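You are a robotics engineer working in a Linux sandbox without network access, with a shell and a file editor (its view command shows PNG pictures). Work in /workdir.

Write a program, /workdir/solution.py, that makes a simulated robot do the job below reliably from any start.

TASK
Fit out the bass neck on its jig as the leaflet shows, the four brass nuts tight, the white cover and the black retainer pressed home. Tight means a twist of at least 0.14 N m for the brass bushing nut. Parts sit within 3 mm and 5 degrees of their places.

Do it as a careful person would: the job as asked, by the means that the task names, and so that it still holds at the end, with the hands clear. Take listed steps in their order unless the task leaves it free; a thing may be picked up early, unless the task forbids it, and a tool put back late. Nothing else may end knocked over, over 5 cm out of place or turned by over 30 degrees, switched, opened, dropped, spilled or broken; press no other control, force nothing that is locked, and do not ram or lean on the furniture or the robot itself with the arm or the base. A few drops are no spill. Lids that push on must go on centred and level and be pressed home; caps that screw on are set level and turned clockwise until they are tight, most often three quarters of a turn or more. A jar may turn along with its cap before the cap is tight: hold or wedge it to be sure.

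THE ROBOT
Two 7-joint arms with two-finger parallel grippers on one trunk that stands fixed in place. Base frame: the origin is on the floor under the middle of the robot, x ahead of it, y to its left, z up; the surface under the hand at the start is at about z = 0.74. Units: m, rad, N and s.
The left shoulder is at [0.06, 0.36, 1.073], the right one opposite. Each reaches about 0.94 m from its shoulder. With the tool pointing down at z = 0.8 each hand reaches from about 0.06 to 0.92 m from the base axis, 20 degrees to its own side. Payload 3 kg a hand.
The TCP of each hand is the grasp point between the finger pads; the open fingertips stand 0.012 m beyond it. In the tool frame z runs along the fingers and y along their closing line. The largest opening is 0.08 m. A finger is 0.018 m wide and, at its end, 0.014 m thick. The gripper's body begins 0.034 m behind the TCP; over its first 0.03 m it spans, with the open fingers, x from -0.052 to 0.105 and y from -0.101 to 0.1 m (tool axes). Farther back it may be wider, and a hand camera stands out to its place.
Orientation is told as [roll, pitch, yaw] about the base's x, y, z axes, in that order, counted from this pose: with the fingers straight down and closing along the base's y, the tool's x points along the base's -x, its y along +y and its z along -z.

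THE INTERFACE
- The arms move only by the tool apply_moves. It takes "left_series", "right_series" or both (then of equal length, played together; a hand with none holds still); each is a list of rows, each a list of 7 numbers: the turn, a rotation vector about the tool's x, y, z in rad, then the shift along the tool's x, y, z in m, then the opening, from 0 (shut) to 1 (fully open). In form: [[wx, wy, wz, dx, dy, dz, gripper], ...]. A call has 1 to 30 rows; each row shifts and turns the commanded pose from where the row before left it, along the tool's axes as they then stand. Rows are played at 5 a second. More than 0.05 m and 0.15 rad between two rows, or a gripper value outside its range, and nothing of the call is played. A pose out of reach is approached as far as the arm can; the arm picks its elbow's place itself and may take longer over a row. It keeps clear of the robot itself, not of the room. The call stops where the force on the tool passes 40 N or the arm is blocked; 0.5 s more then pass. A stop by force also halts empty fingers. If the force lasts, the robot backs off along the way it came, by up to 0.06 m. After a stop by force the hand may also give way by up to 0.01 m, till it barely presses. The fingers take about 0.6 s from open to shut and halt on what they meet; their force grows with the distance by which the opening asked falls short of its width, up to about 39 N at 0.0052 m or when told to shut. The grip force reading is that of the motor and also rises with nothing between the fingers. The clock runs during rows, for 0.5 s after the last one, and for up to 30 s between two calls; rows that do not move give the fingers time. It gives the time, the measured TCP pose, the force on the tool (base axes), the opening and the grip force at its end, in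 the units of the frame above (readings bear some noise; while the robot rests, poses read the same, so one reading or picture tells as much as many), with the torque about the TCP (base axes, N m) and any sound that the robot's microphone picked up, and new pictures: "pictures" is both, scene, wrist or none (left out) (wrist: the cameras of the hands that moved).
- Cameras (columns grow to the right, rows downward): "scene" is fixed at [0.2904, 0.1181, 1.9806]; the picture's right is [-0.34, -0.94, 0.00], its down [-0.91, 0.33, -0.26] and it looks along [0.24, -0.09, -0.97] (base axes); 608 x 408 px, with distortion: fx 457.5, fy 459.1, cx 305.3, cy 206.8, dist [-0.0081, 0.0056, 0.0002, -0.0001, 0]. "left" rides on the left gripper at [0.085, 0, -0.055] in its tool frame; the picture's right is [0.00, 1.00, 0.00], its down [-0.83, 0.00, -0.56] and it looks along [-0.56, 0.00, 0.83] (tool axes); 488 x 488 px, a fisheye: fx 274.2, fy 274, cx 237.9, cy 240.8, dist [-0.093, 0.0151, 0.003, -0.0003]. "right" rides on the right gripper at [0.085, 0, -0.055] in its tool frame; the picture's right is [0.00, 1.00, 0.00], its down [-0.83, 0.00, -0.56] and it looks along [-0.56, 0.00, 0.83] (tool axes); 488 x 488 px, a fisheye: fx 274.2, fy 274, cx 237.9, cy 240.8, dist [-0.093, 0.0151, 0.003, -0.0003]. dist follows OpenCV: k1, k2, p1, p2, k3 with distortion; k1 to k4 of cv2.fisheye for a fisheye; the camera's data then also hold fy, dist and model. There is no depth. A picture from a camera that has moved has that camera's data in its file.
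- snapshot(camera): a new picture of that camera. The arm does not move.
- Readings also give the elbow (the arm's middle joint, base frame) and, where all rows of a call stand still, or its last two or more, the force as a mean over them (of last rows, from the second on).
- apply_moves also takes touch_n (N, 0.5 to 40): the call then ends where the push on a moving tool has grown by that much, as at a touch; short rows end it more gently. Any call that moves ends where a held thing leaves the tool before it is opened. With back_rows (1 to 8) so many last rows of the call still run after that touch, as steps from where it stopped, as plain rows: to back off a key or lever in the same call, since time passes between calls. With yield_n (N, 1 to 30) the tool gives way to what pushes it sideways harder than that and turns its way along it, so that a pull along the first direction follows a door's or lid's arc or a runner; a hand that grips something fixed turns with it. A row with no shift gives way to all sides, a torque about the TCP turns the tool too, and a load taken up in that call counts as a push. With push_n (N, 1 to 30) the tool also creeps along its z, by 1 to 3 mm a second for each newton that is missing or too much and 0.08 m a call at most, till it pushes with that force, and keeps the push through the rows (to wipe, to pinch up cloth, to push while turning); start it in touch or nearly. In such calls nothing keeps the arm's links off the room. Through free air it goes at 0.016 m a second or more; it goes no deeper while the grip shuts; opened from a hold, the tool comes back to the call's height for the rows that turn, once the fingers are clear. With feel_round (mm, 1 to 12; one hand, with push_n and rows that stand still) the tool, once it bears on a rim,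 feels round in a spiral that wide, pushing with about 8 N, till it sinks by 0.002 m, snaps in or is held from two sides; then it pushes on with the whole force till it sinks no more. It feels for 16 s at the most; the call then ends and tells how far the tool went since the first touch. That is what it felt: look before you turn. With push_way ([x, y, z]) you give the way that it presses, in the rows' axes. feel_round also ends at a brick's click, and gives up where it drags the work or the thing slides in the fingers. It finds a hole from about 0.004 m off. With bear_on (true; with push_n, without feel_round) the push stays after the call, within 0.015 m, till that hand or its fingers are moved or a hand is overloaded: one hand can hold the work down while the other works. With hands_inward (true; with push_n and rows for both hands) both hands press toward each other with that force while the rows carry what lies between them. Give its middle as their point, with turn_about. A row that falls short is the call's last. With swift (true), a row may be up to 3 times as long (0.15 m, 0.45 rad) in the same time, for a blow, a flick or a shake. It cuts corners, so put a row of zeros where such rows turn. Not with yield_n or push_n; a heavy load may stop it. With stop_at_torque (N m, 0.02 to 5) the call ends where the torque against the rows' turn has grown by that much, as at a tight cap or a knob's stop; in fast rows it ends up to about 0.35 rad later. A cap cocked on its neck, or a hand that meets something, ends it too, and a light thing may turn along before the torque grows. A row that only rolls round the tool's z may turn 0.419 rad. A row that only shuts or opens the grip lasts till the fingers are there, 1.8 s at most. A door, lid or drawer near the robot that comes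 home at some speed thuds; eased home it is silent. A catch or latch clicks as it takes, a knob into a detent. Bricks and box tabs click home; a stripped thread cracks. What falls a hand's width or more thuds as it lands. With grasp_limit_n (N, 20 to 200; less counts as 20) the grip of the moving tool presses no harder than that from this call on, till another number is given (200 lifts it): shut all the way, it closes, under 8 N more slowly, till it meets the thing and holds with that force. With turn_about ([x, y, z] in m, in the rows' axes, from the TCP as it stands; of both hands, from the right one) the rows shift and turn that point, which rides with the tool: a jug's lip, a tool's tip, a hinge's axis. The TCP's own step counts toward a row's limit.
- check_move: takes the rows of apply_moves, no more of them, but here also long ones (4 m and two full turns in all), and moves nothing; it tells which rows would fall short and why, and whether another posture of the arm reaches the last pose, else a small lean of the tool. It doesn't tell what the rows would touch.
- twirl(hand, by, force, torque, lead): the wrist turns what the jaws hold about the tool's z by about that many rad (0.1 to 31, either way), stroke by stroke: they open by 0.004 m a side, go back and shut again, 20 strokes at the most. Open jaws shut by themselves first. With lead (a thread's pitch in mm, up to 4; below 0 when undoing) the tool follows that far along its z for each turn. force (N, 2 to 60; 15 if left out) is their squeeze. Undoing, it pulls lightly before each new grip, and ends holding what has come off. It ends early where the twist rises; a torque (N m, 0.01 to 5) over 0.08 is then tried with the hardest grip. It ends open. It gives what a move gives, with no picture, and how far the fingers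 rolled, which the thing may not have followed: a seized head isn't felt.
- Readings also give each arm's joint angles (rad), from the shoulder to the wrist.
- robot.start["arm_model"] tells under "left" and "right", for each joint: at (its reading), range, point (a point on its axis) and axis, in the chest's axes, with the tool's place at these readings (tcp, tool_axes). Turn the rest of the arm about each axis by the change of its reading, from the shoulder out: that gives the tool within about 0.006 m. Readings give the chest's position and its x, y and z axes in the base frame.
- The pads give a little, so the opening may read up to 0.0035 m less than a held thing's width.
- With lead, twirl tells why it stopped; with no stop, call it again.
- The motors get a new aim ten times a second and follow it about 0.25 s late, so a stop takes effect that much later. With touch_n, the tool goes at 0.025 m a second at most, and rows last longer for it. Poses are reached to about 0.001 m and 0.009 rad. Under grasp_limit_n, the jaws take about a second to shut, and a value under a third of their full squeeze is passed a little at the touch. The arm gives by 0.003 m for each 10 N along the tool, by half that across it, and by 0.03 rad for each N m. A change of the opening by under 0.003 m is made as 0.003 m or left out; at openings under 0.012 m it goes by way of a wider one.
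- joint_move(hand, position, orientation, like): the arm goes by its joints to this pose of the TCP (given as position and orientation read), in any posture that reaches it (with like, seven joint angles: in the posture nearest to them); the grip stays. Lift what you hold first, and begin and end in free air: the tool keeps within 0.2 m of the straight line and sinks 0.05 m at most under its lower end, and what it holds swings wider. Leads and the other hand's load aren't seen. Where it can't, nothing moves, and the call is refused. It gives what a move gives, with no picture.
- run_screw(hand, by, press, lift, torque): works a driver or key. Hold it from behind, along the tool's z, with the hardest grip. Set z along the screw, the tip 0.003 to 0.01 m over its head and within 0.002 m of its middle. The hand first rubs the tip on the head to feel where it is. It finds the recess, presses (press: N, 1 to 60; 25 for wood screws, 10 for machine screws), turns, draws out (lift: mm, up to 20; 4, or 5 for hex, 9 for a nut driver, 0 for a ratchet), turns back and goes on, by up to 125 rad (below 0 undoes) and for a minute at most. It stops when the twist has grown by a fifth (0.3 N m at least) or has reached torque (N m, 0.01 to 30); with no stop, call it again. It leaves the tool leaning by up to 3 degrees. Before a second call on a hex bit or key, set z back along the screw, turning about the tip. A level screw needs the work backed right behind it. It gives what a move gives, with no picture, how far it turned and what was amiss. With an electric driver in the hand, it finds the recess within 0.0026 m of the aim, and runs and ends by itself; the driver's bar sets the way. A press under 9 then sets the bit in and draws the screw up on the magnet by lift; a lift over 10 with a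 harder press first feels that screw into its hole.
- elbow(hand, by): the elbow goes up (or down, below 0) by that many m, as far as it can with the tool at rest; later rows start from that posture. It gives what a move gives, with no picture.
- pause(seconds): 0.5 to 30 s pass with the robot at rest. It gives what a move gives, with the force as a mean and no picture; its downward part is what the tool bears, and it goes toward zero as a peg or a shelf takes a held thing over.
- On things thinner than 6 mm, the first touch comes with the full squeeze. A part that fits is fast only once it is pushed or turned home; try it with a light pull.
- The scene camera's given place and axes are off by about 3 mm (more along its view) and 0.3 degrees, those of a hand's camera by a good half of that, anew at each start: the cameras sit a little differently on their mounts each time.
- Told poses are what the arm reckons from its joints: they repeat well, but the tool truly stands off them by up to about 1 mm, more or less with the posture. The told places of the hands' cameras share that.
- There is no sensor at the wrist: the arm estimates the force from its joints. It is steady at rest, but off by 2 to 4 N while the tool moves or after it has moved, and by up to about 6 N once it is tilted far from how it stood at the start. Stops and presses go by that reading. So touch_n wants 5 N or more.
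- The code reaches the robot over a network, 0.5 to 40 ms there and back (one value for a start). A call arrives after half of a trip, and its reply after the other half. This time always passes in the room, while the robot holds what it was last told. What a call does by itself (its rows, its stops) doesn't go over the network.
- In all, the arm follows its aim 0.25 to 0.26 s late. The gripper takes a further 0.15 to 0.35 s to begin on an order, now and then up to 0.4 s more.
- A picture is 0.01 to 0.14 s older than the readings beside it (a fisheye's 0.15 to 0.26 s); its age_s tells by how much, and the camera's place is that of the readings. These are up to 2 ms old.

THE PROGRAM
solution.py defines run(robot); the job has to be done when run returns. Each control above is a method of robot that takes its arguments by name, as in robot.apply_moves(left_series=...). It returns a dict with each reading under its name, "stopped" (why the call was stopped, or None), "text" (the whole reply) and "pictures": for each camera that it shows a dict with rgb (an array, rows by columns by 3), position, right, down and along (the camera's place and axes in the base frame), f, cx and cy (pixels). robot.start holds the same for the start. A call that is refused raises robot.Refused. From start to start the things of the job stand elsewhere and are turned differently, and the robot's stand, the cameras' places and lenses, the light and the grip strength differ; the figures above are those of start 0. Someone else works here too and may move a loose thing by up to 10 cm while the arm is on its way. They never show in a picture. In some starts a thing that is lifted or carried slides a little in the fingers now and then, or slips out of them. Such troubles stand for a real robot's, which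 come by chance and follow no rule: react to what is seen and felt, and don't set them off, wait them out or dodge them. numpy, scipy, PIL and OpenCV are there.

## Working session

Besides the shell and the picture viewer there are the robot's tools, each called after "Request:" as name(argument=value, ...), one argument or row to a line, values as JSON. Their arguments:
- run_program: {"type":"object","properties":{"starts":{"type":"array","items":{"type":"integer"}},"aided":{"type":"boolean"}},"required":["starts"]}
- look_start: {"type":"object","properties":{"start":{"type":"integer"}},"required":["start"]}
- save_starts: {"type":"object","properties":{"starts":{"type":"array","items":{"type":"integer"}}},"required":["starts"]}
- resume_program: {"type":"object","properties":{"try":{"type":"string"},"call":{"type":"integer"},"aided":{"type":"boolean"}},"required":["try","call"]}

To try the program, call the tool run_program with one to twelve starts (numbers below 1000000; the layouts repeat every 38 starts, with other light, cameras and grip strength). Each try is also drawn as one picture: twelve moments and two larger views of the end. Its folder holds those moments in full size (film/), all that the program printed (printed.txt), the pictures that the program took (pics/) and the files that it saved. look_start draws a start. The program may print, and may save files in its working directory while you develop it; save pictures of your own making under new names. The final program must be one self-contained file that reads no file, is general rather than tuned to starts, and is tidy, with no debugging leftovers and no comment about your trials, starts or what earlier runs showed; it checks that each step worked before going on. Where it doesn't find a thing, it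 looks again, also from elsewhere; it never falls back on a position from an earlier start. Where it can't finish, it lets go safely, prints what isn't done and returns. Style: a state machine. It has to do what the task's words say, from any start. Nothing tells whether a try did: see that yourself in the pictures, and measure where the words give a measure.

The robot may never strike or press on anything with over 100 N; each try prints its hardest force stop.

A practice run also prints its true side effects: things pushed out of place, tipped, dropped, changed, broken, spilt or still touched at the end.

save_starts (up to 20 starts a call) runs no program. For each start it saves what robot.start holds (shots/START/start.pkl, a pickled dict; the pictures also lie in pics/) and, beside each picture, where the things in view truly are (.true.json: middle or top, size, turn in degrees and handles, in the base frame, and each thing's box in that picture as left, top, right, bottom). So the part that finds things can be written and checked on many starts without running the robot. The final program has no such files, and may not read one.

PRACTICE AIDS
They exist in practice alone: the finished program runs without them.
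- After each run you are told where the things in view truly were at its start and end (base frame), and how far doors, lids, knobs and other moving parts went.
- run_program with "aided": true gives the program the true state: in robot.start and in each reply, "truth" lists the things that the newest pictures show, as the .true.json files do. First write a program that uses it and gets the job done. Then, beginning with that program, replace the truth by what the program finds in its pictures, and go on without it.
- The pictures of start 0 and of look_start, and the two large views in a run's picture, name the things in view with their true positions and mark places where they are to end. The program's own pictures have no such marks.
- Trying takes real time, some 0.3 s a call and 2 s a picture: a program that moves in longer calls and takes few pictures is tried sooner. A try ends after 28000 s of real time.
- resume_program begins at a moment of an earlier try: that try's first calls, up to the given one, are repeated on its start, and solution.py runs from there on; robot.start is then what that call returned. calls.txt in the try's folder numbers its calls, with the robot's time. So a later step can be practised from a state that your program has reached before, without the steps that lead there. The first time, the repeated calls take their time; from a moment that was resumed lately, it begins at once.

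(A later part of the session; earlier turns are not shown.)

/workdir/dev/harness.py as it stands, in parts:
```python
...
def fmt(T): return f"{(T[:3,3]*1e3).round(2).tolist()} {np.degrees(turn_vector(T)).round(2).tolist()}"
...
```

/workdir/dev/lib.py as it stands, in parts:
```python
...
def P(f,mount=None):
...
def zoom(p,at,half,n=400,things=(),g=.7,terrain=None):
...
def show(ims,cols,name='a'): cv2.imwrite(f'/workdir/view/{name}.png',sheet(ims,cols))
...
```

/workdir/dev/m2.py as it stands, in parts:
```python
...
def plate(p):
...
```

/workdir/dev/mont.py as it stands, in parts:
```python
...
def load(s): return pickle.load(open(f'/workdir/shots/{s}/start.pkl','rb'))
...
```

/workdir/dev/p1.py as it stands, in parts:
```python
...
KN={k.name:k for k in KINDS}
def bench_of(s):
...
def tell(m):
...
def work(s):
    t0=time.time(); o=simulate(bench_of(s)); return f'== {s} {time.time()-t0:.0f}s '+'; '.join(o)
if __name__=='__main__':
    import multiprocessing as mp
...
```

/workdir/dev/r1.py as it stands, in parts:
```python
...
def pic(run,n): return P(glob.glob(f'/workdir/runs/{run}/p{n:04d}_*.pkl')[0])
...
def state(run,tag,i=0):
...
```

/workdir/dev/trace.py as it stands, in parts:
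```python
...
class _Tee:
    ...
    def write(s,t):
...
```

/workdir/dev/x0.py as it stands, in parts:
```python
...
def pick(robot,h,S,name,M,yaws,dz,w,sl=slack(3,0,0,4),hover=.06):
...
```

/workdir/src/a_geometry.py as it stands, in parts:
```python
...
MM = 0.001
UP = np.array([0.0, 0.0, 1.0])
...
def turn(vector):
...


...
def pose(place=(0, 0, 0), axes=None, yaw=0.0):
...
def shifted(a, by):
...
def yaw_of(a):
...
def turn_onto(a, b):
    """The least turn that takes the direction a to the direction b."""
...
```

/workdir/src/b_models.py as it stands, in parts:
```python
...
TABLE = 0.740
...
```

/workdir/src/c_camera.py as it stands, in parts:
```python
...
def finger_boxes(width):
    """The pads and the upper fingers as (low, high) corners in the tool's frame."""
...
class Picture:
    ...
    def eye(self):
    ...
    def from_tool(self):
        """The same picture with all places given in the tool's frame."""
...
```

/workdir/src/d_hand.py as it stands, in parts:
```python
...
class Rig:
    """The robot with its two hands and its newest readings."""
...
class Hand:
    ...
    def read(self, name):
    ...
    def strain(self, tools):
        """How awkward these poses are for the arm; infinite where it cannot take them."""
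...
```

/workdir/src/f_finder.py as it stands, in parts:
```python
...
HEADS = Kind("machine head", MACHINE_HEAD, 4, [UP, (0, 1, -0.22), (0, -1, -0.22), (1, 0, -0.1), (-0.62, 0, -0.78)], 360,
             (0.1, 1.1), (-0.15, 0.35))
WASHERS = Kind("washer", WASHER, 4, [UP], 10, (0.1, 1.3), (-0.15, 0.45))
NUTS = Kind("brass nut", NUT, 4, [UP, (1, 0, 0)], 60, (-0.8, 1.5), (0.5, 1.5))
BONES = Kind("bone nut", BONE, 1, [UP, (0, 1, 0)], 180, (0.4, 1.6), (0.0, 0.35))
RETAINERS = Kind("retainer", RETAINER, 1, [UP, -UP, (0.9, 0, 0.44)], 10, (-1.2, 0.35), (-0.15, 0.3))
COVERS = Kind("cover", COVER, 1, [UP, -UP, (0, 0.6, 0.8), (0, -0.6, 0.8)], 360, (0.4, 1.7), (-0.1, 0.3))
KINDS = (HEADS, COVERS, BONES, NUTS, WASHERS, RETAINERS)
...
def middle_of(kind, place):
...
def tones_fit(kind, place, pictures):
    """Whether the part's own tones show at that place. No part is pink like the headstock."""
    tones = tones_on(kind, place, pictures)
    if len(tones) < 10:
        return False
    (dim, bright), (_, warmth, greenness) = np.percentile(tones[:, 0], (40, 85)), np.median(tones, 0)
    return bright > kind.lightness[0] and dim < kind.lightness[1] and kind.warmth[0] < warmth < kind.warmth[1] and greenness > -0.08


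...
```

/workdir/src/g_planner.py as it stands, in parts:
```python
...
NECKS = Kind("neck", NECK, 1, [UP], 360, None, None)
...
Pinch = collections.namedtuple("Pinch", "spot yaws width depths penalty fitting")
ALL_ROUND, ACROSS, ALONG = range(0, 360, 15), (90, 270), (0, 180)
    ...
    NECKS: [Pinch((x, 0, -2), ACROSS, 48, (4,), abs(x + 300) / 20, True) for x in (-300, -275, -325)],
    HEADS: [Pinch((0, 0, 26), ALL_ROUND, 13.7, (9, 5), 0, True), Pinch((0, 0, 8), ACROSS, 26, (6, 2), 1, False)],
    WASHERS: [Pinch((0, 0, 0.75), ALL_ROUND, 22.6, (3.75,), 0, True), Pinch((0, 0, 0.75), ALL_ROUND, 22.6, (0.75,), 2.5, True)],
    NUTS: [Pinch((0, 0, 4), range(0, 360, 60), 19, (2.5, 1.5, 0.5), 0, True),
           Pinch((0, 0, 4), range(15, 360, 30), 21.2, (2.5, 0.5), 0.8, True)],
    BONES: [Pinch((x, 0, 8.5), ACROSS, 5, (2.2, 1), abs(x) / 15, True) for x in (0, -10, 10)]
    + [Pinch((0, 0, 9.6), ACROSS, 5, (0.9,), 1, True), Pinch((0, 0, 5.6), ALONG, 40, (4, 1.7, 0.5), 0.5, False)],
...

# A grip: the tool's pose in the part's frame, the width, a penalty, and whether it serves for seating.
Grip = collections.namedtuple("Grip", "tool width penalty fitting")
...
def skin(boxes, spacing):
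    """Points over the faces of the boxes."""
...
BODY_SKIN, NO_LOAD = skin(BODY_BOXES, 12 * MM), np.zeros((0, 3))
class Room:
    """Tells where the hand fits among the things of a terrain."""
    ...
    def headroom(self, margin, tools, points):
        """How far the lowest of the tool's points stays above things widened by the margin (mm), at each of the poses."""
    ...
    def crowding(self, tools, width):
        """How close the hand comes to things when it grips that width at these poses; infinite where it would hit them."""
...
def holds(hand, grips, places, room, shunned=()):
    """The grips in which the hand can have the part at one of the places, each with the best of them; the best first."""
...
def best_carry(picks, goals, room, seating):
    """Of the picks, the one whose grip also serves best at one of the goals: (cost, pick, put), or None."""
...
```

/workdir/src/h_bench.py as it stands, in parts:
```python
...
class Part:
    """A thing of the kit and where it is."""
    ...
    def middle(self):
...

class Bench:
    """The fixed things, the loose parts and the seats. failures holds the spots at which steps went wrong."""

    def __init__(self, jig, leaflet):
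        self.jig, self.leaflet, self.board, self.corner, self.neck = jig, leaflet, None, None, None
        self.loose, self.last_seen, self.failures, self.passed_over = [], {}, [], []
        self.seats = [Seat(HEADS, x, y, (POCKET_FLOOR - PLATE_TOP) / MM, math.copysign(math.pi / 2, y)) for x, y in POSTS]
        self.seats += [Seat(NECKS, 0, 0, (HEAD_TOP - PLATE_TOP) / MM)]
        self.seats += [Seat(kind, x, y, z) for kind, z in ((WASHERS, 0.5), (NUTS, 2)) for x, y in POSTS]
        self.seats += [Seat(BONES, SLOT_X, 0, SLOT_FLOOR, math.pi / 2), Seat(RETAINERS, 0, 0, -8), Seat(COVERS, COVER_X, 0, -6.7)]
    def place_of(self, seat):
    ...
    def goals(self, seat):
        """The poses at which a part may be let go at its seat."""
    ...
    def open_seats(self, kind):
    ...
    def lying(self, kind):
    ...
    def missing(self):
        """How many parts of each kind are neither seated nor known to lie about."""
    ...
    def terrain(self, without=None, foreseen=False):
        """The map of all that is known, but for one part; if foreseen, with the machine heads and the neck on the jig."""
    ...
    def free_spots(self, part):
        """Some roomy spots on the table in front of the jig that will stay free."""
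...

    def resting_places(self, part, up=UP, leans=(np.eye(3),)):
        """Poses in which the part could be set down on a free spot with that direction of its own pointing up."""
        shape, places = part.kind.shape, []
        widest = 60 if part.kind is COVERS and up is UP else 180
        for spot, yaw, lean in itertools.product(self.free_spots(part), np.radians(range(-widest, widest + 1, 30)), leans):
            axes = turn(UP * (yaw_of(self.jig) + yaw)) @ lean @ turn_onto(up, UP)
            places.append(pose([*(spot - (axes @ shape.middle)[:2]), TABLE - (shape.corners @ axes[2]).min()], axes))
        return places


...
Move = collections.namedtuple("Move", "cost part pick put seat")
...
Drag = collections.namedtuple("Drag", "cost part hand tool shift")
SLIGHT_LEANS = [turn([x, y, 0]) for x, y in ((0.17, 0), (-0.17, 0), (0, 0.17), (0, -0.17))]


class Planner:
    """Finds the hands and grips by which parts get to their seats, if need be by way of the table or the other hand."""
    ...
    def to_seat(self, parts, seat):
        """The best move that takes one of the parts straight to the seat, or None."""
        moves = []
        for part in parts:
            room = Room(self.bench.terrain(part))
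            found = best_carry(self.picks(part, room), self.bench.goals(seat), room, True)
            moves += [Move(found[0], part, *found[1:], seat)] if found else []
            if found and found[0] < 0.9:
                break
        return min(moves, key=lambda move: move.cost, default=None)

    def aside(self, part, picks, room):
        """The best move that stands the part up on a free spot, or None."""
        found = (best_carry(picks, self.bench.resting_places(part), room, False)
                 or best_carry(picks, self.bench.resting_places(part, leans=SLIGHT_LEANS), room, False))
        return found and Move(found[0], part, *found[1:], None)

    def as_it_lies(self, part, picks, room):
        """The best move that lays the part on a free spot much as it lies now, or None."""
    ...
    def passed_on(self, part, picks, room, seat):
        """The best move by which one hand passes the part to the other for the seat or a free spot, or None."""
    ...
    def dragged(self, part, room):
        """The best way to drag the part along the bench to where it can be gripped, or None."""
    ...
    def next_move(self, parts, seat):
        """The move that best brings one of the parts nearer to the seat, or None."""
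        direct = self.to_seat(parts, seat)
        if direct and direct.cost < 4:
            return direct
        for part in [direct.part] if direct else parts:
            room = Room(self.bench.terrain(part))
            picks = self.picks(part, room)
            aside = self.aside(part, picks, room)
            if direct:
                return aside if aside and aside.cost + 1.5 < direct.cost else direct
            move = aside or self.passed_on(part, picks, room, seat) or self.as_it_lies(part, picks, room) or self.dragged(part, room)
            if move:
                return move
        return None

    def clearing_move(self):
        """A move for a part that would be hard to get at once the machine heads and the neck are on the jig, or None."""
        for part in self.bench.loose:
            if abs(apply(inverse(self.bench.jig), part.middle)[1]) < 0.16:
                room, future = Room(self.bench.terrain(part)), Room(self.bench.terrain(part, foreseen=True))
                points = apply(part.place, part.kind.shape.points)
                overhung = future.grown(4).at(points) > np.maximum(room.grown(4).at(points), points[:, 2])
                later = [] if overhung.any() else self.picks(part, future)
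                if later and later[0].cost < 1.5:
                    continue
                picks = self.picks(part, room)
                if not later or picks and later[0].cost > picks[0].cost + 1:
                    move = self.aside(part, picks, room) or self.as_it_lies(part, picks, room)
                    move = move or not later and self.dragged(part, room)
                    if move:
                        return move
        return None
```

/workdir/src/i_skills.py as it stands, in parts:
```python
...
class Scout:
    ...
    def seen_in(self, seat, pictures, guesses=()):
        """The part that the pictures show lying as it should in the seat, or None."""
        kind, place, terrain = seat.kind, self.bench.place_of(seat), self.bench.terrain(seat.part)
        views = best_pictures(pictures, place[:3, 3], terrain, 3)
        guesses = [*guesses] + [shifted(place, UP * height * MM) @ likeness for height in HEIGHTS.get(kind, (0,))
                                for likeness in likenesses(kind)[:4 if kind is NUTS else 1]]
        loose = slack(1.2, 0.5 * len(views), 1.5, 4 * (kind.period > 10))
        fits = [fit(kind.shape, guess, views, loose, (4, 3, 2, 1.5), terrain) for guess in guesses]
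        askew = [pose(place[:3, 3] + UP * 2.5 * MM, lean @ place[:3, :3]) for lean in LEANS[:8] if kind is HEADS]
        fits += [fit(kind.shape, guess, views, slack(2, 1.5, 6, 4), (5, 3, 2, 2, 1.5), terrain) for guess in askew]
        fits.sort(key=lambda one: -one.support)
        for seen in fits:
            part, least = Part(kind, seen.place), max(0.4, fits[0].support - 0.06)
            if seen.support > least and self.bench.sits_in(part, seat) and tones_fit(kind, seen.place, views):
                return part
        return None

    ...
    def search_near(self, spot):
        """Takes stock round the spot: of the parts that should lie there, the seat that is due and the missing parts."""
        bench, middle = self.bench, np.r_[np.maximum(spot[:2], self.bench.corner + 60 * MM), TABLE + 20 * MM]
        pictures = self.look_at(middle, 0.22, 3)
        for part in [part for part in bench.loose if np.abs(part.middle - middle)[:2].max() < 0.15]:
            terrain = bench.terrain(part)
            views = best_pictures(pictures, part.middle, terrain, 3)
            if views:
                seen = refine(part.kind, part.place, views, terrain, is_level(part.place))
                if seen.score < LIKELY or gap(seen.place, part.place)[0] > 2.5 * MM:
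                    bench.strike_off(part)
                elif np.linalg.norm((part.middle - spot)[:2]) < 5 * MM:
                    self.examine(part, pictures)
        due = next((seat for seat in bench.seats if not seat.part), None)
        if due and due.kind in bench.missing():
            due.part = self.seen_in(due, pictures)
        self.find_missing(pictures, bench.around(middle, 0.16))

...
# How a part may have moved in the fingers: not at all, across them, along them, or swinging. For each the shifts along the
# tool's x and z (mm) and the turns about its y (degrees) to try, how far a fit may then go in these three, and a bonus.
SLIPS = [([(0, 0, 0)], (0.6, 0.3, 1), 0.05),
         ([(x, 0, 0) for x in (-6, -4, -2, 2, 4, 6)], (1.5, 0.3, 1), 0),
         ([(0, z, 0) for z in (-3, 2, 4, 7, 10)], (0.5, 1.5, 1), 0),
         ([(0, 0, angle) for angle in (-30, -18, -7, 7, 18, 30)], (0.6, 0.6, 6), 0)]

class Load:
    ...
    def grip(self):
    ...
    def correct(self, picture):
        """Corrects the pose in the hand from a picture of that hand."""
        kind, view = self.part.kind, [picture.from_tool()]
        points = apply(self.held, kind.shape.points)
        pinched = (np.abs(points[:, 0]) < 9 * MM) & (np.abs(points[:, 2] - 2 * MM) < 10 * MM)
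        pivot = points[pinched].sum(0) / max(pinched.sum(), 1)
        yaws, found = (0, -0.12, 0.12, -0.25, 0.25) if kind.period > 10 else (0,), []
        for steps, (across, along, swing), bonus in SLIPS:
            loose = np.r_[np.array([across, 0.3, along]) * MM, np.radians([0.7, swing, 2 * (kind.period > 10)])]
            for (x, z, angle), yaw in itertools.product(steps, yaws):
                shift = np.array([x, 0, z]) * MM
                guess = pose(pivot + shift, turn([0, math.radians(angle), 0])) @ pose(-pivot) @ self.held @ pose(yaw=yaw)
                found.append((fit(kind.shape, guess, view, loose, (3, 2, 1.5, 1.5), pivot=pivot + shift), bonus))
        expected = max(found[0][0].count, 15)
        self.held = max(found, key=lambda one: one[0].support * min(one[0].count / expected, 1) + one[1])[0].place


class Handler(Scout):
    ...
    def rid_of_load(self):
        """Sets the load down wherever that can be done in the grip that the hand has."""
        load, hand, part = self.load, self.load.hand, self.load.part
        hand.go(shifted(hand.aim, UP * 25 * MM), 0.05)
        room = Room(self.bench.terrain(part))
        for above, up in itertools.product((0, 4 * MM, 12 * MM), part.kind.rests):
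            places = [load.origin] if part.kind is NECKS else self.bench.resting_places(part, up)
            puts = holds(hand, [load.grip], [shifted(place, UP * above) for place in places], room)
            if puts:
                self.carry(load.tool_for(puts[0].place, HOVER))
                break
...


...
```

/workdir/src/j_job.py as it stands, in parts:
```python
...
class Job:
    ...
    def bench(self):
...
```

```bash
cd /workdir/dev; cat > c7.py <<'E'
from r1 import *
ims=[]
for run,n in (('021_start9',623),('021_start12',630),('021_start12',668),('021_start12',615)):
    p=pic(run,n); v=p.from_tool(); ims.append(zoom(v,[0,0,.012],.03,330))
    print([ (t['name'],t['centre'],t['yaw'],t['tilt']) for t in p.truth if t['name'][:2] in('bo','ro')],fmt(p.tool))
show(ims,4)
E
python3 c7.py
```

```text
[('bone string nut', [0.715, 0.038, 0.854], 90.0, 2), ('round string retainer', [0.601, -0.159, 0.75], 121.0, 0)] [697.28, 38.12, 864.89] [-0.67, 170.25, 0.39]
[('bone string nut', [0.615, 0.137, 0.811], -89.0, 0), ('round string retainer', [0.615, 0.022, 0.843], 80.0, 2)] [614.92, 20.93, 859.35] [104.24, -104.09, 37.49]
[('bone string nut', [0.615, 0.137, 0.811], -89.0, 0), ('round string retainer', [0.615, 0.022, 0.843], 73.0, 2)] [614.81, 24.55, 856.75] [107.59, -107.18, 33.51]
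[('bone string nut', [0.615, 0.138, 0.854], -90.0, 2), ('round string retainer', [0.559, -0.066, 0.746], 66.0, 64)] [613.5, 136.84, 866.5] [0.62, -179.8, -0.25]
```

View /workdir/view/a.png

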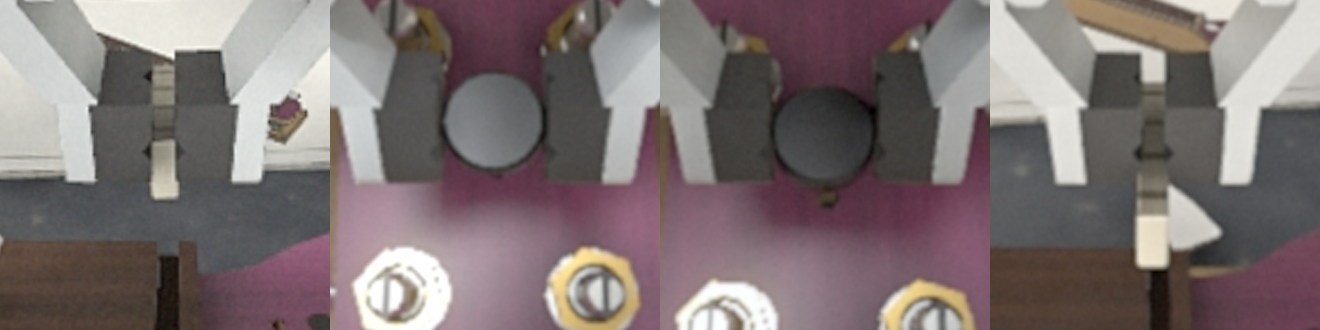

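```bash
cd /workdir/dev; cat > p2.py <<'E'
"""a dropped part in every rest attitude: is there a way to the seat?"""
from p1 import *
def prepared(s,K):
    b=bench_of(s); order=[HEADS,NECKS,WASHERS,NUTS,BONES,RETAINERS,COVERS]
    for seat in b.seats:
        if order.index(seat.kind)<order.index(K) or (seat.kind is K and len(b.open_seats(K))>1):
            p=b.neck if seat.kind is NECKS else b.lying(seat.kind)[0]
            if p in b.loose: b.loose.remove(p)
            p.place=b.place_of(seat); seat.part=p
    return b
def trial(a):
    s,name,ri,yaw,at=a; K=KN[name]; b=prepared(s,K); p=b.lying(K)[0]; up=K.rests[ri]
    b.loose=[q for q in b.loose if q is p or np.linalg.norm(q.middle[:2]-b.jig[:2,3]-at)>.06]
    def rest(T,up):
        ax=turn_onto(T[:3,:3]@up,UP)@T[:3,:3]; m=middle_of(K,T)
        return pose([*(m-ax@K.shape.middle)[:2],TABLE-(K.shape.corners@ax[2]).min()],ax)
    ax=turn(UP*math.radians(yaw))@turn_onto(up,UP); p.place=rest(pose(np.r_[b.jig[:2,3]+at,0]-ax@K.shape.middle,ax),up)
    rig=Rig(FakeRobot); P=Planner(rig.hands,b); out=[]; t0=time.time()
    for _ in range(4):
        m=P.next_move([p],b.open_seats(K)[0])
        if not m: out.append('**NONE**'); break
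        out.append(tell(m)[4:])
        if isinstance(m,Drag): p.place=shifted(p.place,m.shift)
        elif m.seat: break
        else: p.place=rest(m.put.place,max(K.rests,key=lambda up:up@m.put.place[2,:3]))
    else: out.append('**LOOP**')
    return f"{name[:4]} r{ri} y{yaw}: "+';'.join(out)+f' {time.time()-t0:.0f}s'
if __name__=='__main__':
    import multiprocessing as mp
    cv2.setNumThreads(1); names=[k.name for k in KINDS if k.name[:2] in sys.argv[1].split(',')]
    J=[(24,n,ri,yaw,(-.14,-.15)) for n in names for ri in range(len(KN[n].rests)) for yaw in ((0,90,180,270) if abs(KN[n].rests[ri][2])<.99 or n=='cover' else (0,))]
    with mp.Pool(2) as p:
        for r in p.imap(trial,J): print(r,flush=True)
E
time python3 p2.py ma,wa,br,bo,re,co
```

```text
mach r0 y0:  r 0.2 1s
mach r1 y0: >spot r 0.4[7,7,w14,p0.0];>spot r 0.4[7,7,w14,p0.0];>spot r 0.4[7,7,w14,p0.0];>spot r 0.4[7,7,w14,p0.0];**LOOP** 26s
mach r1 y90: >spot r 0.5[7,7,w14,p0.0];>spot r 0.4[7,7,w14,p0.0];>spot r 0.4[7,7,w14,p0.0];>spot r 0.4[7,7,w14,p0.0];**LOOP** 25s
mach r1 y180: >spot r 0.4[7,7,w14,p0.0];>spot r 0.4[7,7,w14,p0.0];>spot r 0.4[7,7,w14,p0.0];>spot r 0.4[7,7,w14,p0.0];**LOOP** 26s
mach r1 y270:  machine head left 0.4 lean 0 by [ 12. -21.   0.];>spot r 0.5[7,7,w14,p0.0];>spot r 0.4[7,7,w14,p0.0];>spot r 0.4[7,7,w14,p0.0];**LOOP** 33s
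mach r2 y0: >spot r 0.4[7,7,w14,p0.0];>spot r 0.4[7,7,w14,p0.0];>spot r 0.4[7,7,w14,p0.0];>spot r 0.4[7,7,w14,p0.0];**LOOP** 26s
mach r2 y90: >spot r 0.5[7,7,w14,p0.0];>spot r 0.4[7,7,w14,p0.0];>spot r 0.4[7,7,w14,p0.0];>spot r 0.4[7,7,w14,p0.0];**LOOP** 25s
mach r2 y180: >spot r 0.4[7,7,w14,p0.0];>spot r 0.4[7,7,w14,p0.0];>spot r 0.4[7,7,w14,p0.0];>spot r 0.4[7,7,w14,p0.0];**LOOP** 25s
mach r2 y270:  machine head left 0.4 lean 0 by [ 12. -21.   0.];>spot r 0.5[7,7,w14,p0.0];>spot r 0.4[7,7,w14,p0.0];>spot r 0.4[7,7,w14,p0.0];**LOOP** 33s
mach r3 y0: >spot r 2.9[26,60,w14,p0.6]; r 0.1 1s
mach r3 y90: >spot r 2.9[26,60,w14,p0.6]; r 0.1 1s
mach r3 y180: >spot r 6.2[56,30,w26,p1.9]; r 0.1 1s
mach r3 y270: >spot r 1.5[16,16,w14,p0.6];>spot l 3.7[26,60,w14,p0.6]; r 0.1 7s
mach r4 y0:  l>r 2.2[3,0,w26,p1.0] 1s
mach r4 y90:  r>l 2.7[3,0,w26,p1.0] 1s
mach r4 y180:  r>l 2.2[3,0,w26,p1.0] 1s
mach r4 y270:  l>r 2.1[3,0,w26,p1.0] 1s
cove r0 y0:  l 0.9 0s
cove r0 y90: >spot r 0.1; l 0.9 1s
cove r0 y180:  l 0.9 0s
cove r0 y270:  l 0.8 0s
cove r1 y0:  r>l 1.1[0,0,w40,p0.7] 0s
cove r1 y90:  r>l 1.2[0,0,w40,p0.7] 0s
cove r1 y180: >spot l>r 1.2[0,0,w40,p0.7]; l 0.9 1s
cove r1 y270:  r>l 1.1[0,0,w40,p0.7] 0s
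cove r2 y0: >spot r 1.3[2,35,w40,p0.3]; l 0.9 1s
cove r2 y90: >spot r 1.4[27,10,w40,p0.3]; l 0.9 1s
cove r2 y180: >spot r 1.3[27,10,w40,p0.3]; l 0.9 0s
cove r2 y270: >spot r 1.4[27,10,w40,p0.3]; l 0.9 1s
cove r3 y0: >spot r 1.3[12,25,w40,p0.3]; l 0.9 0s
cove r3 y90: >spot r 1.4[27,10,w40,p0.3]; l 0.9 1s
cove r3 y180: >spot r 1.3[2,35,w40,p0.3]; l 0.9 0s
cove r3 y270: >spot r 1.4[27,10,w40,p0.3]; l 0.9 1s
bone r0 y0:  l 0.9 0s
bone r1 y0: >spot r 0.9[0,0,w40,p0.8]; r>l 3.8[45,0,w40,p1.3] 3s
bone r1 y90:  r>l 4.0[45,0,w40,p1.3] 1s
bone r1 y180: >spot r 0.9[0,0,w40,p0.8]; l>r 4.4[45,15,w40,p1.3] 3s
bone r1 y270: >spot r 0.9[0,0,w40,p0.8]; r>l 3.8[45,0,w40,p1.3] 3s
bras r0 y0:  r 0.0 1s
bras r1 y0:  r 4.0[42,50,w21,p1.4] 0s
bras r1 y90:  r 3.9[42,50,w21,p1.4] 0s
bras r1 y180:  r 4.0[42,50,w21,p1.4] 0s
bras r1 y270:  r 3.9[42,50,w21,p1.4] 0s
wash r0 y0:  r 2.5[0,0,w23,p2.5] 0s
reta r0 y0:  r 0.0 1s
reta r1 y0:  l>r 0.7[0,0,w9,p0.3] 6s
reta r2 y0:  r 1.9[29,35,w19,p0.0] 0s
reta r2 y90:  r 2.5[29,35,w19,p0.6] 0s
reta r2 y180:  r 1.8[29,35,w19,p0.0] 0s
reta r2 y270:  r 1.7[29,35,w19,p0.0] 0s
real	2m13.933s
user	3m31.874s
sys	0m43.208s
```

```bash
cd /workdir/runs; for r in 019* 020* 021*; do echo "$r: moves $(grep -c MOVE $r/trace.txt); $(grep -E '^[A-Z_]+: ' $r/trace.txt | sed -E 's/^[A-Z_]+: //' | sort | uniq -c | tr -s ' ' | tr '\n' ';')  SLID: $(grep SLID $r/trace.txt | sed -E 's/ t=[0-9]+\]  inhand//; s/, /,/g' | cut -d' ' -f1-4 | tr '\n' ' ')"; done | cut -c1-900; sed -n '83,91p;119,127p' 021_start24/log.txt | cut -c1-130,200-330; grep -h "leaves\|left the\|no longer" 0*/log.txt | cut -c1-260 | head
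```

```text
019_start4: moves 20;  4 row 1 steps farther than a row can; nothing moved; 1 the fingers did not shut on the brass nut as they should; 1 the right hand did not get to where it should;  SLID: 
019_start5: moves 30;  4 row 1 steps farther than a row can; nothing moved; 6 the cover does not lie in its seat as it should; 2 the cover is not home; 1 the machine head is not where it was;  SLID: 
019_start6: moves 19;  7 the fingers did not shut on the washer as they should; 1 the left hand did not get to where it should; 2 the right hand did not get to where it should; 1 the washer lies badly in the fingers;  SLID: 
019_start7: moves 19;  4 row 1 steps farther than a row can; nothing moved; 1 the fingers were stopped short of the cover; 1 the machine head is not where it was;  SLID: 
020_start10: moves 18;   SLID: 
020_start2: moves 16;   SLID: 
020_start20: moves 7;  11 the machine head does not lie in its seat as it should;  SLID: 
020_start24: moves 15;  3 a washer is nowhere to be seen; 1 no grip serves for the part as it lies; 1 the fingers did not shut on the machine head as they should; 3 the fingers did not shut on the washer as they should; 1 the neck is not where it should be; 1 the washer has slipped out of the fingers;  SLID: [103 [-0.0,-0.0,3.4] [-1.6,0.1,-4.6] s=0.44/0.31 [124 [0.1,-0.1,-2.6] [-0.0,0.0,0.1] s=0.55/0.48 [184 [-2.2,-1.4,4.2] [-0.2,0.6,6.8] s=0.48/0.40 [199 [-1.0,1.9,1.9] [-1.1,-0.3,-5.9] s=0.49/0.42 [214 [-0.8,2.1,9.6] [-0.9,0.8,6.5] s=0.42/0.33 [311 [-4.3,-0.1,-0.0] [0.0,-0.3,0.0] s=0.40/0.32 [329 [-2.3,0.2,-0.0] [-0.0,0.0,0.0] s=0.43/0.37 [343 [-3.4,0.1,0.0] [0.0,0.2,0.0] s=0.41/0.31 
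021_start12: moves 17;  1 the retainer lies badly in the fingers;  SLID: [630 [-0.6,0.1,-1.9] [0.0,-19.4,-0.0] s=0.74/0.64 
021_start19: moves 19;   SLID: [246 [-2.0,0.1,0.0] [-0.1,0.0,-0.0] s=0.80/0.58 
021_start24: moves 34;  2 the machine head does not lie in its seat as it should; 3 the machine head has slipped out of the fingers;  SLID: [157 [-1.6,-0.3,-0.2] [-0.6,0.7,0.6] s=0.59/0.51 [502 [-0.1,-0.2,-2.3] [0.6,0.7,0.1] s=0.54/0.44 
021_start9: moves 17;  1 the bone nut lies badly in the fingers;  SLID: [352 [0.1,0.1,1.8] [-0.0,-0.6,0.5] s=0.88/0.38 [623 [5.7,-0.1,6.9] [-6.2,30.0,-12.8] s=0.88/0.63 
83 t=189.5 pause {'seconds': 0.5} -> stop=None position=[0.4978, 0.1646, 0.8156] orientation=[0.003, 0.101, -0.522] force=[-1.5, 0t angles=[0.862, 0.752, -0.005, 1.637, 0.148, 0.775, 1.272] :: 
84 t=193.8 apply_moves {'right_series': '17 rows sum [0.0882, -0.1022, -1.7145, 0.0581, -0.3004, -0.0008] g=0.246'} -> stop=None pforce=[-0.5, 0.2, 1.2] torque=[-0.1, 0.0, -0.06] width=0.02 grasp_force=0.0 joint angles=[0.164, 0.344, 0.182, 2.4, -0.171, 0.403, 
85 t=194.6 apply_moves {'right_series': '1 rows sum [0.0, 0.0, 0.0, 0.0, 0.0, 0.0] g=0.246'} -> stop=None position=[0.5239, -0.181orque=[-0.13, 0.0, -0.06] width=0.02 grasp_force=0.1 joint angles=[0.166, 0.344, 0.182, 2.4, -0.171, 0.403, -0.698] :: 
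86 t=195.5 apply_moves {'right_series': '2 rows sum [-0.0025, -0.0017, -0.0026, 0.0002, -0.0005, 0.0305] g=0.246'} -> stop=None po=[-0.6, 0.2, 0.7] torque=[-0.13, 0.03, -0.04] width=0.02 grasp_force=0.0 joint angles=[0.176, 0.429, 0.161, 2.377, -0.195, 0.347, -
87 t=196.9 apply_moves {'right_series': '4 rows sum [0.0014, -0.0008, -0.0018, -0.0001, -0.0, 0.0153] g=0.246', 'touch_n': 7} -> s192] force=[-0.3, 0.1, -0.1] torque=[-0.02, -0.01, -0.18] width=0.02 grasp_force=0.1 joint angles=[0.188, 0.471, 0.145, 2.365, -0.2
88 t=198.0 apply_moves {'right_series': '1 rows sum [0.0, 0.0, 0.0, 0.0, 0.0, 0.0] g=0.000'} -> stop=None position=[0.5251, -0.182rque=[-0.04, -0.04, -0.15] width=0.013 grasp_force=29.0 joint angles=[0.188, 0.471, 0.145, 2.365, -0.211, 0.316, -0.674] :: 
89 t=199.0 apply_moves {'right_series': '2 rows sum [0.0, 0.0, 0.0, 0.0, 0.0, -0.015] g=0.000'} -> stop=None position=[0.5246, -0. torque=[-0.04, -0.2, -0.19] width=0.013 grasp_force=29.2 joint angles=[0.175, 0.431, 0.161, 2.377, -0.197, 0.346, -0.684] :: 
90 t=200.5 apply_moves {'right_series': '10 rows sum [0.0021, -0.0014, 0.1463, -0.247, -0.1194, -0.0575] g=0.000'} -> stop=stoppedose is now the measured one position=[0.6333, -0.0945, 0.8142] orientation=[0.0, 0.005, 1.124] force=[-1.7, 0.5, 0.5] torque=[-0.13
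91 t=201.5 pause {'seconds': 0.5} -> stop=None position=[0.6333, -0.0944, 0.8143] orientation=[-0.002, 0.003, 1.126] force=[-1.3, nt angles=[0.272, 0.628, 0.168, 1.887, -0.169, 0.644, -0.581] :: 
119 t=252.9 apply_moves {'right_series': '1 rows sum [0.0, 0.0, 0.0, 0.0, 0.0, 0.0] g=0.246'} -> stop=None position=[0.7386, -0.00torque=[-0.22, -0.05, -0.08] width=0.0191 grasp_force=0.1 joint angles=[0.374, 0.963, 0.154, 1.182, -0.143, 0.997, -0.482] :: 
120 t=257.0 apply_moves {'right_series': '15 rows sum [0.0099, 0.0106, 1.4995, 0.2314, -0.2131, 0.028] g=0.246'} -> stop=None posice=[-1.7, 0.3, -1.2] torque=[-0.04, -0.16, -0.2] width=0.0191 grasp_force=0.1 joint angles=[0.246, 0.386, -0.147, 2.325, 0.136, 0.4
121 t=257.7 apply_moves {'right_series': '1 rows sum [0.0, 0.0, 0.0, 0.0, 0.0, 0.0] g=0.246'} -> stop=None position=[0.5768, -0.310] torque=[0.06, -0.1, -0.16] width=0.0191 grasp_force=0.1 joint angles=[0.248, 0.386, -0.147, 2.327, 0.136, 0.431, 0.469] :: 
122 t=258.7 apply_moves {'right_series': '2 rows sum [0.0008, -0.0002, 0.0108, 0.0005, -0.0, 0.0301] g=0.246'} -> stop=None positi-1.0, 0.8, 0.5] torque=[-0.18, -0.01, -0.15] width=0.0191 grasp_force=0.0 joint angles=[0.232, 0.466, -0.126, 2.307, 0.161, 0.375, 
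123 t=259.8 apply_moves {'right_series': '3 rows sum [0.0002, -0.0009, 0.0012, 0.0002, -0.0001, 0.0148] g=0.246', 'touch_n': 7} ->, -0.489] force=[0.1, 0.5, 0.8] torque=[-0.14, 0.15, -0.11] width=0.0191 grasp_force=0.1 joint angles=[0.225, 0.504, -0.115, 2.297,
124 t=261.0 apply_moves {'right_series': '1 rows sum [0.0, 0.0, 0.0, 0.0, 0.0, 0.0] g=0.000'} -> stop=None position=[0.5764, -0.31 torque=[-0.12, 0.08, -0.1] width=0.0128 grasp_force=28.9 joint angles=[0.225, 0.503, -0.115, 2.299, 0.169, 0.346, 0.454] :: 
125 t=261.9 apply_moves {'right_series': '2 rows sum [0.0, 0.0, 0.0, 0.0, 0.0, -0.015] g=0.000'} -> stop=None position=[0.5758, -0] torque=[0.03, 0.11, -0.27] width=0.0128 grasp_force=28.8 joint angles=[0.234, 0.463, -0.126, 2.311, 0.159, 0.372, 0.461] :: 
126 t=263.4 apply_moves {'right_series': '16 rows sum [0.0016, -0.0011, -1.7991, -0.183, 0.2177, -0.0572] g=0.000'} -> stop=stoppepose is now the measured one position=[0.584, -0.2937, 0.8259] orientation=[0.0, -0.002, -0.367] force=[-1.1, 1.5, -0.5] torque=[-0
127 t=264.5 pause {'seconds': 0.5} -> stop=None position=[0.584, -0.294, 0.8259] orientation=[0.002, -0.002, -0.368] force=[-0.7, t angles=[0.262, 0.375, -0.126, 2.299, 0.103, 0.471, 0.421] :: 
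48 t=66.1 apply_moves {'right_series': '3 rows sum [0.0, 0.0, 0.0, 0.0, 0.0, -0.101] g=0.000'} -> stop=stopped in row 3 (right hand): the held thing left the tool; the commanded pose is now the measured one position=[0.462, -0.242, 0.8696] orientation=[-0.002,
535 t=956.6 apply_moves {'right_series': '21 rows sum [-0.0035, -0.0001, -0.2439, -0.4386, 0.2117, -0.088] g=0.000'} -> stop=stopped in row 18 (right hand): the held thing left the tool; the commanded pose is now the measured one position=[0.5974, -0.1076, 0.8
193 t=364.9 apply_moves {'right_series': '12 rows sum [0.0031, 0.0015, -1.0479, -0.1182, 0.1109, -0.0704] g=0.000'} -> stop=stopped in row 7 (right hand): the held thing left the tool; the commanded pose is now the measured one position=[0.5301, -0.2249, 0.849
255 t=560.8 apply_moves {'left_series': '4 rows sum [0.0, 0.0, 0.0, -0.0004, -0.0003, 0.013] g=0.000'} -> stop=stopped in row 4 (left hand): the held thing left the tool; the commanded pose is now the measured one position=[0.7104, 0.3228, 0.8015] orientation=
354 t=718.7 apply_moves {'right_series': '3 rows sum [0.0, 0.0, 0.0, -0.0038, -0.0008, -0.0398] g=0.000'} -> stop=stopped in row 3 (right hand): the held thing left the tool; the commanded pose is now the measured one position=[0.7312, 0.0511, 0.8581] orientat
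90 t=200.5 apply_moves {'right_series': '10 rows sum [0.0021, -0.0014, 0.1463, -0.247, -0.1194, -0.0575] g=0.000'} -> stop=stopped in row 6 (right hand): the held thing left the tool; the commanded pose is now the measured one position=[0.6333, -0.0945, 0.8142
126 t=263.4 apply_moves {'right_series': '16 rows sum [0.0016, -0.0011, -1.7991, -0.183, 0.2177, -0.0572] g=0.000'} -> stop=stopped in row 4 (right hand): the held thing left the tool; the commanded pose is now the measured one position=[0.584, -0.2937, 0.8259
370 t=774.4 apply_moves {'right_series': '1 rows sum [-0.0078, -0.0323, -0.0051, -0.0009, 0.0005, -0.0261] g=0.000'} -> stop=stopped in row 1 (right hand): the held thing left the tool; the commanded pose is now the measured one position=[0.5741, -0.1385, 0.79
```

```bash
cd /workdir && python3 - <<'E'
p='src/f_finder.py'; s=open(p).read()
s=s.replace("""    return bright > kind.lightness[0] and dim < kind.lightness[1] and kind.warmth[0] < warmth < kind.warmth[1] and greenness > -0.08
""","""    if not -0.08 < greenness < (0.25 if kind is NUTS else 0.075):
        return False
    return bright > kind.lightness[0] and dim < kind.lightness[1] and kind.warmth[0] < warmth < kind.warmth[1]
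""")
s=s.replace("No part is pink like the headstock.","No part is pink like the headstock or green like the plate.")
s=s.replace("(0.1, 1.1), (-0.15, 0.35))","(0.1, 1.1), (-0.15, 0.28))")
open(p,'w').write(s)
p='src/i_skills.py'; s=open(p).read()
s=s.replace("max(0.4, fits[0].support - 0.06)","max(0.46 if kind is HEADS else 0.4, fits[0].support - 0.06)")
s=s.replace("""        if due and due.kind in bench.missing():
""","""        if due and due.kind in bench.missing() and np.linalg.norm((bench.place_of(due)[:3, 3] - middle)[:2]) < 0.1:
""")
s=s.replace("""the turns about its y (degrees) to try, how far a fit may then go in these three, and a bonus.
SLIPS = [([(0, 0, 0)], (0.6, 0.3, 1), 0.05),
         ([(x, 0, 0) for x in (-6, -4, -2, 2, 4, 6)], (1.5, 0.3, 1), 0),
         ([(0, z, 0) for z in (-3, 2, 4, 7, 10)], (0.5, 1.5, 1), 0),
         ([(0, 0, angle) for angle in (-30, -18, -7, 7, 18, 30)], (0.6, 0.6, 6), 0)]""","""the turns about its y (degrees) to try, and how far a fit may then go in these three.
SLIPS = [([(0, 0, 0)], (0.6, 0.3, 1)),
         ([(x, 0, 0) for x in (-6, -4, -2, 2, 4, 6)], (1.5, 0.3, 1)),
         ([(0, z, 0) for z in (-3, 2, 4, 7, 10)], (0.5, 1.5, 1)),
         ([(0, 0, angle) for angle in (-30, -18, -7, 7, 18, 30)], (0.6, 0.6, 6))]""")
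s=s.replace('''"""Corrects the pose in the hand from a picture of that hand."""''','''"""Corrects the pose in the hand from a picture of that hand. The fewer edges show, the clearer a slip has to be."""''')
s=s.replace("for steps, (across, along, swing), bonus in SLIPS:","for steps, (across, along, swing) in SLIPS:")
s=s.replace("pivot=pivot + shift), bonus))","pivot=pivot + shift), x == z == angle == 0))")
s=s.replace("""        self.held = max(found, key=lambda one: one[0].support * min(one[0].count / expected, 1) + one[1])[0].place
""","""        scores = [seen.support * min(seen.count / expected, 1) + still * (0.03 + 3 / expected) for seen, still in found]
        self.held = found[np.argmax(scores)][0].place
""")
open(p,'w').write(s)
E
cd dev; cat > c8.py <<'E'
from r1 import *
st=state('021_start9','RECOVER',0); f=st.fitter; load=f.load; part=load.part; b=f.bench; room=Room(b.terrain(part))
print(fmt(load.held),load.width)
for above,up in itertools.product((0,.004,.012),part.kind.rests):
    places=[shifted(p,UP*above) for p in b.resting_places(part,up)]
    tools=np.array(places)@load.grip.tool
    print(above,up,np.isfinite(load.hand.strain(tools)).sum(),np.isfinite(room.crowding(tools,load.width)).sum(),room.headroom(1,tools,skin(finger_boxes(.011),4*MM)).max(),room.headroom(4,tools,BODY_SKIN).max())
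E
python3 c8.py
```

```text
[-5.96, -0.14, 25.39] [-17.1, -138.92, 6.44] 0.005
0 [0. 0. 1.] 29 0 0.0005213334407601078 -0.015393566696240812
0 [0. 1. 0.] 0 0 -0.023153608894488587 -0.08927250138639486
0.004 [0. 0. 1.] 29 0 0.004521333440760111 -0.011393566696240809
0.004 [0. 1. 0.] 0 0 -0.019153608894488583 -0.08527250138639486
0.012 [0. 0. 1.] 29 0 0.012521333440760118 -0.0033935666962408018
0.012 [0. 1. 0.] 0 0 -0.011153608894488576 -0.07727250138639485
```

```bash
cd /workdir && python3 - <<'E'
p='src/g_planner.py'; s=open(p).read()
s=s.replace("""    HEADS: [Pinch((0, 0, 26), ALL_ROUND, 13.7, (9, 5), 0, True), Pinch((0, 0, 8), ACROSS, 26, (6, 2), 1, False)],
""","""    HEADS: [Pinch((0, 0, 26), ALL_ROUND, 13.7, (9, 5), 0, True), Pinch((0, 0, 8), ACROSS, 26, (6, 2), 1, False)]
    + [Pinch((0, y, 7), ALONG, 23.6, (4.5, 2), 1, False) for y in (-9, 9)],
""")
s=s.replace("""           Pinch((0, 0, 4), range(15, 360, 30), 21.2, (2.5, 0.5), 0.8, True)],
""","""           Pinch((0, 0, 4), range(15, 360, 30), 21.2, (2.5, 0.5), 0.8, True),
           Pinch((0, 0, 4), range(30, 360, 60), 21.9, (4, 2.5), 0.8, True)],
""")
s=s.replace("""# A grip: the tool's pose""","""# How far a part may lean (rad) when it is set down, and still right itself.
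SWAY = {HEADS: 0.34, WASHERS: 0.5, NUTS: 0.7, BONES: 0.22, RETAINERS: 0, COVERS: 0}

# A grip: the tool's pose""")
open(p,'w').write(s)

p='src/h_bench.py'; s=open(p).read()
s=s.replace('''    def resting_places(self, part, up=UP, leans=(np.eye(3),)):
        """Poses in which the part could be set down on a free spot with that direction of its own pointing up."""
        shape, places = part.kind.shape, []
        widest = 60 if part.kind is COVERS and up is UP else 180
        for spot, yaw, lean in itertools.product(self.free_spots(part), np.radians(range(-widest, widest + 1, 30)), leans):
            axes = turn(UP * (yaw_of(self.jig) + yaw)) @ lean @ turn_onto(up, UP)
            places.append(pose([*(spot - (axes @ shape.middle)[:2]), TABLE - (shape.corners @ axes[2]).min()], axes))
        return places
''','''    def resting_places(self, part, up=UP, lean=0.0):
        """Poses in which the part could be set down on a free spot with that direction of its own up, or leaning from it."""
        widest = 60 if part.kind is COVERS and up is UP else 180
        yaws = yaw_of(self.jig) + np.radians(range(-widest, widest + 1, 30))
        leans = [turn(lean * way) for way in np.array([(1, 0, 0), (-1, 0, 0), (0, 1, 0), (0, -1, 0)])[:4 if lean else 1]]
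        return [on_table(part.kind, spot, turn(UP * yaw) @ leant @ turn_onto(up, UP))
                for spot, yaw, leant in itertools.product(self.free_spots(part), yaws, leans)]
''')
s=s.replace('''class Bench:
''','''def on_table(kind, spot, axes):
    """The pose with these axes in which such a part touches the table, its middle over the spot."""
    return pose([*(spot[:2] - (axes @ kind.shape.middle)[:2]), TABLE - (kind.shape.corners @ axes[2]).min()], axes)


class Bench:
''')
s=s.replace('''SLIGHT_LEANS = [turn([x, y, 0]) for x, y in ((0.17, 0), (-0.17, 0), (0, 0.17), (0, -0.17))]
''','')
s=s.replace('''        found = (best_carry(picks, self.bench.resting_places(part), room, False)
                 or best_carry(picks, self.bench.resting_places(part, leans=SLIGHT_LEANS), room, False))
        return found and Move(found[0], part, *found[1:], None)
''','''        moves = []
        for share in (0, 0.5, 1) if SWAY[part.kind] else (0,):
            found = best_carry(picks, self.bench.resting_places(part, lean=share * SWAY[part.kind]), room, False)
            moves += [Move(found[0] + 0.4 * share, part, *found[1:], None)] if found else []
        return min(moves, key=lambda move: move.cost, default=None)

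    def whole_cost(self, move, room, seat):
        """What it takes to get the part to the seat if this move comes first."""
        cost = move.cost + 1.5 * (move.put.hand is not move.pick.hand)
        if move.seat:
            return cost
        kind, place = move.part.kind, move.put.place
        stood = Part(kind, on_table(kind, middle_of(kind, place), turn_onto(place[:3, 2], UP) @ place[:3, :3]))
        onward = best_carry(self.picks(stood, room), self.bench.goals(seat), room, True)
        return cost + 0.8 + (onward[0] if onward else 10)
''')
a=s.index("        direct = self.to_seat(parts, seat)\n"); b=s.index("    def clearing_move")
s=s[:a]+'''        direct = self.to_seat(parts, seat)
        if direct and direct.cost < 3:
            return direct
        for part in [direct.part] if direct else parts:
            room = Room(self.bench.terrain(part))
            picks = self.picks(part, room)
            moves = filter(None, (direct, self.aside(part, picks, room), self.passed_on(part, picks, room, seat)))
            move = min(moves, key=lambda move: self.whole_cost(move, room, seat), default=None)
            move = move or self.as_it_lies(part, picks, room) or self.dragged(part, room)
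            if move:
                return move
        return None

'''+s[b:]
open(p,'w').write(s)

p='src/i_skills.py'; s=open(p).read()
s=s.replace("""        for above, up in itertools.product((0, 4 * MM, 12 * MM), part.kind.rests):
            places = [load.origin] if part.kind is NECKS else self.bench.resting_places(part, up)
            puts = holds(hand, [load.grip], [shifted(place, UP * above) for place in places], room)
""","""        for lean, up in itertools.product((0, 0.3, 0.6, 0.9), part.kind.rests):
            places = [load.origin] if part.kind is NECKS else self.bench.resting_places(part, up, lean)
            puts = holds(hand, [load.grip], [shifted(place, UP * (3 + 10 * lean) * MM) for place in places], room)
""")
open(p,'w').write(s)
E
cd dev; time python3 p2.py ma,wa,br,bo,re,co
```

```text
mach r0 y0:  r 0.2 1s
mach r1 y0: >spot r 3.2[22,61,w14,p0.6]; r 0.1 8s
mach r1 y90: >spot r 3.4[22,61,w14,p0.6]; r 0.1 8s
mach r1 y180: >spot l 4.0[22,61,w14,p0.6]; r 0.0 7s
mach r1 y270:  machine head left 0.4 lean 0 by [ 12. -21.   0.];>spot r 3.3[22,61,w14,p0.6]; r 0.1 20s
mach r2 y0: >spot l 4.0[22,61,w14,p0.6]; r 0.1 7s
mach r2 y90: >spot r 3.3[22,61,w14,p0.6]; r 0.0 7s
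mach r2 y180: >spot r 3.2[22,61,w14,p0.6]; r 0.0 7s
mach r2 y270:  machine head left 0.4 lean 0 by [ 12. -21.   0.];>spot r 3.4[22,61,w14,p0.6]; r 0.0 20s
mach r3 y0: >spot r 3.1[26,51,w14,p0.6]; r 0.1 7s
mach r3 y90: >spot r 3.1[26,51,w14,p0.6]; r 0.1 2s
mach r3 y180: >spot r 3.1[16,61,w14,p0.6]; r 0.1 2s
mach r3 y270: >spot l 3.8[21,56,w14,p0.6]; r 0.1 7s
mach r4 y0:  l>r 2.2[3,0,w26,p1.0] 1s
mach r4 y90:  r>l 2.7[3,0,w26,p1.0] 1s
mach r4 y180:  r>l 2.2[3,0,w26,p1.0] 1s
mach r4 y270:  l>r 2.1[3,0,w26,p1.0] 1s
cove r0 y0:  l 0.9 0s
cove r0 y90: >spot r 0.1; l 0.9 1s
cove r0 y180:  l 0.9 0s
cove r0 y270:  l 0.8 0s
cove r1 y0:  r>l 1.1[0,0,w40,p0.7] 0s
cove r1 y90:  r>l 1.2[0,0,w40,p0.7] 0s
cove r1 y180: >spot l>r 1.2[0,0,w40,p0.7]; l 0.9 1s
cove r1 y270:  r>l 1.1[0,0,w40,p0.7] 0s
cove r2 y0: >spot r 1.3[2,35,w40,p0.3]; l 0.9 1s
cove r2 y90: >spot r 1.4[27,10,w40,p0.3]; l 0.9 1s
cove r2 y180: >spot r 1.3[27,10,w40,p0.3]; l 0.9 1s
cove r2 y270: >spot r 1.4[27,10,w40,p0.3]; l 0.9 1s
cove r3 y0: >spot r 1.3[12,25,w40,p0.3]; l 0.9 1s
cove r3 y90: >spot r 1.4[27,10,w40,p0.3]; l 0.9 1s
cove r3 y180: >spot r 1.3[2,35,w40,p0.3]; l 0.9 1s
cove r3 y270: >spot r 1.4[27,10,w40,p0.3]; l 0.9 1s
bone r0 y0:  l 0.9 0s
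bone r1 y0: >spot r 0.9[0,0,w40,p0.8]; r>l 3.8[45,0,w40,p1.3] 3s
bone r1 y90:  r>l 4.0[45,0,w40,p1.3] 1s
bone r1 y180: >spot r 0.9[0,0,w40,p0.8]; l>r 4.4[45,15,w40,p1.3] 3s
bone r1 y270: >spot r 0.9[0,0,w40,p0.8]; r>l 3.8[45,0,w40,p1.3] 3s
bras r0 y0:  r 0.0 1s
bras r1 y0:  r 3.3[30,60,w22,p0.8] 18s
bras r1 y90:  r 3.3[30,60,w22,p0.8] 17s
bras r1 y180:  r 3.3[30,60,w22,p0.8] 17s
bras r1 y270:  r 3.3[30,60,w22,p0.8] 17s
wash r0 y0:  r 2.5[0,0,w23,p2.5] 0s
reta r0 y0:  r 0.0 1s
reta r1 y0:  l>r 0.7[0,0,w9,p0.3] 5s
reta r2 y0:  r 1.9[29,35,w19,p0.0] 0s
reta r2 y90:  r 2.5[29,35,w19,p0.6] 0s
reta r2 y180:  r 1.8[29,35,w19,p0.0] 0s
reta r2 y270:  r 1.7[29,35,w19,p0.0] 0s
real	1m44.090s
user	2m47.513s
sys	0m32.275s
```

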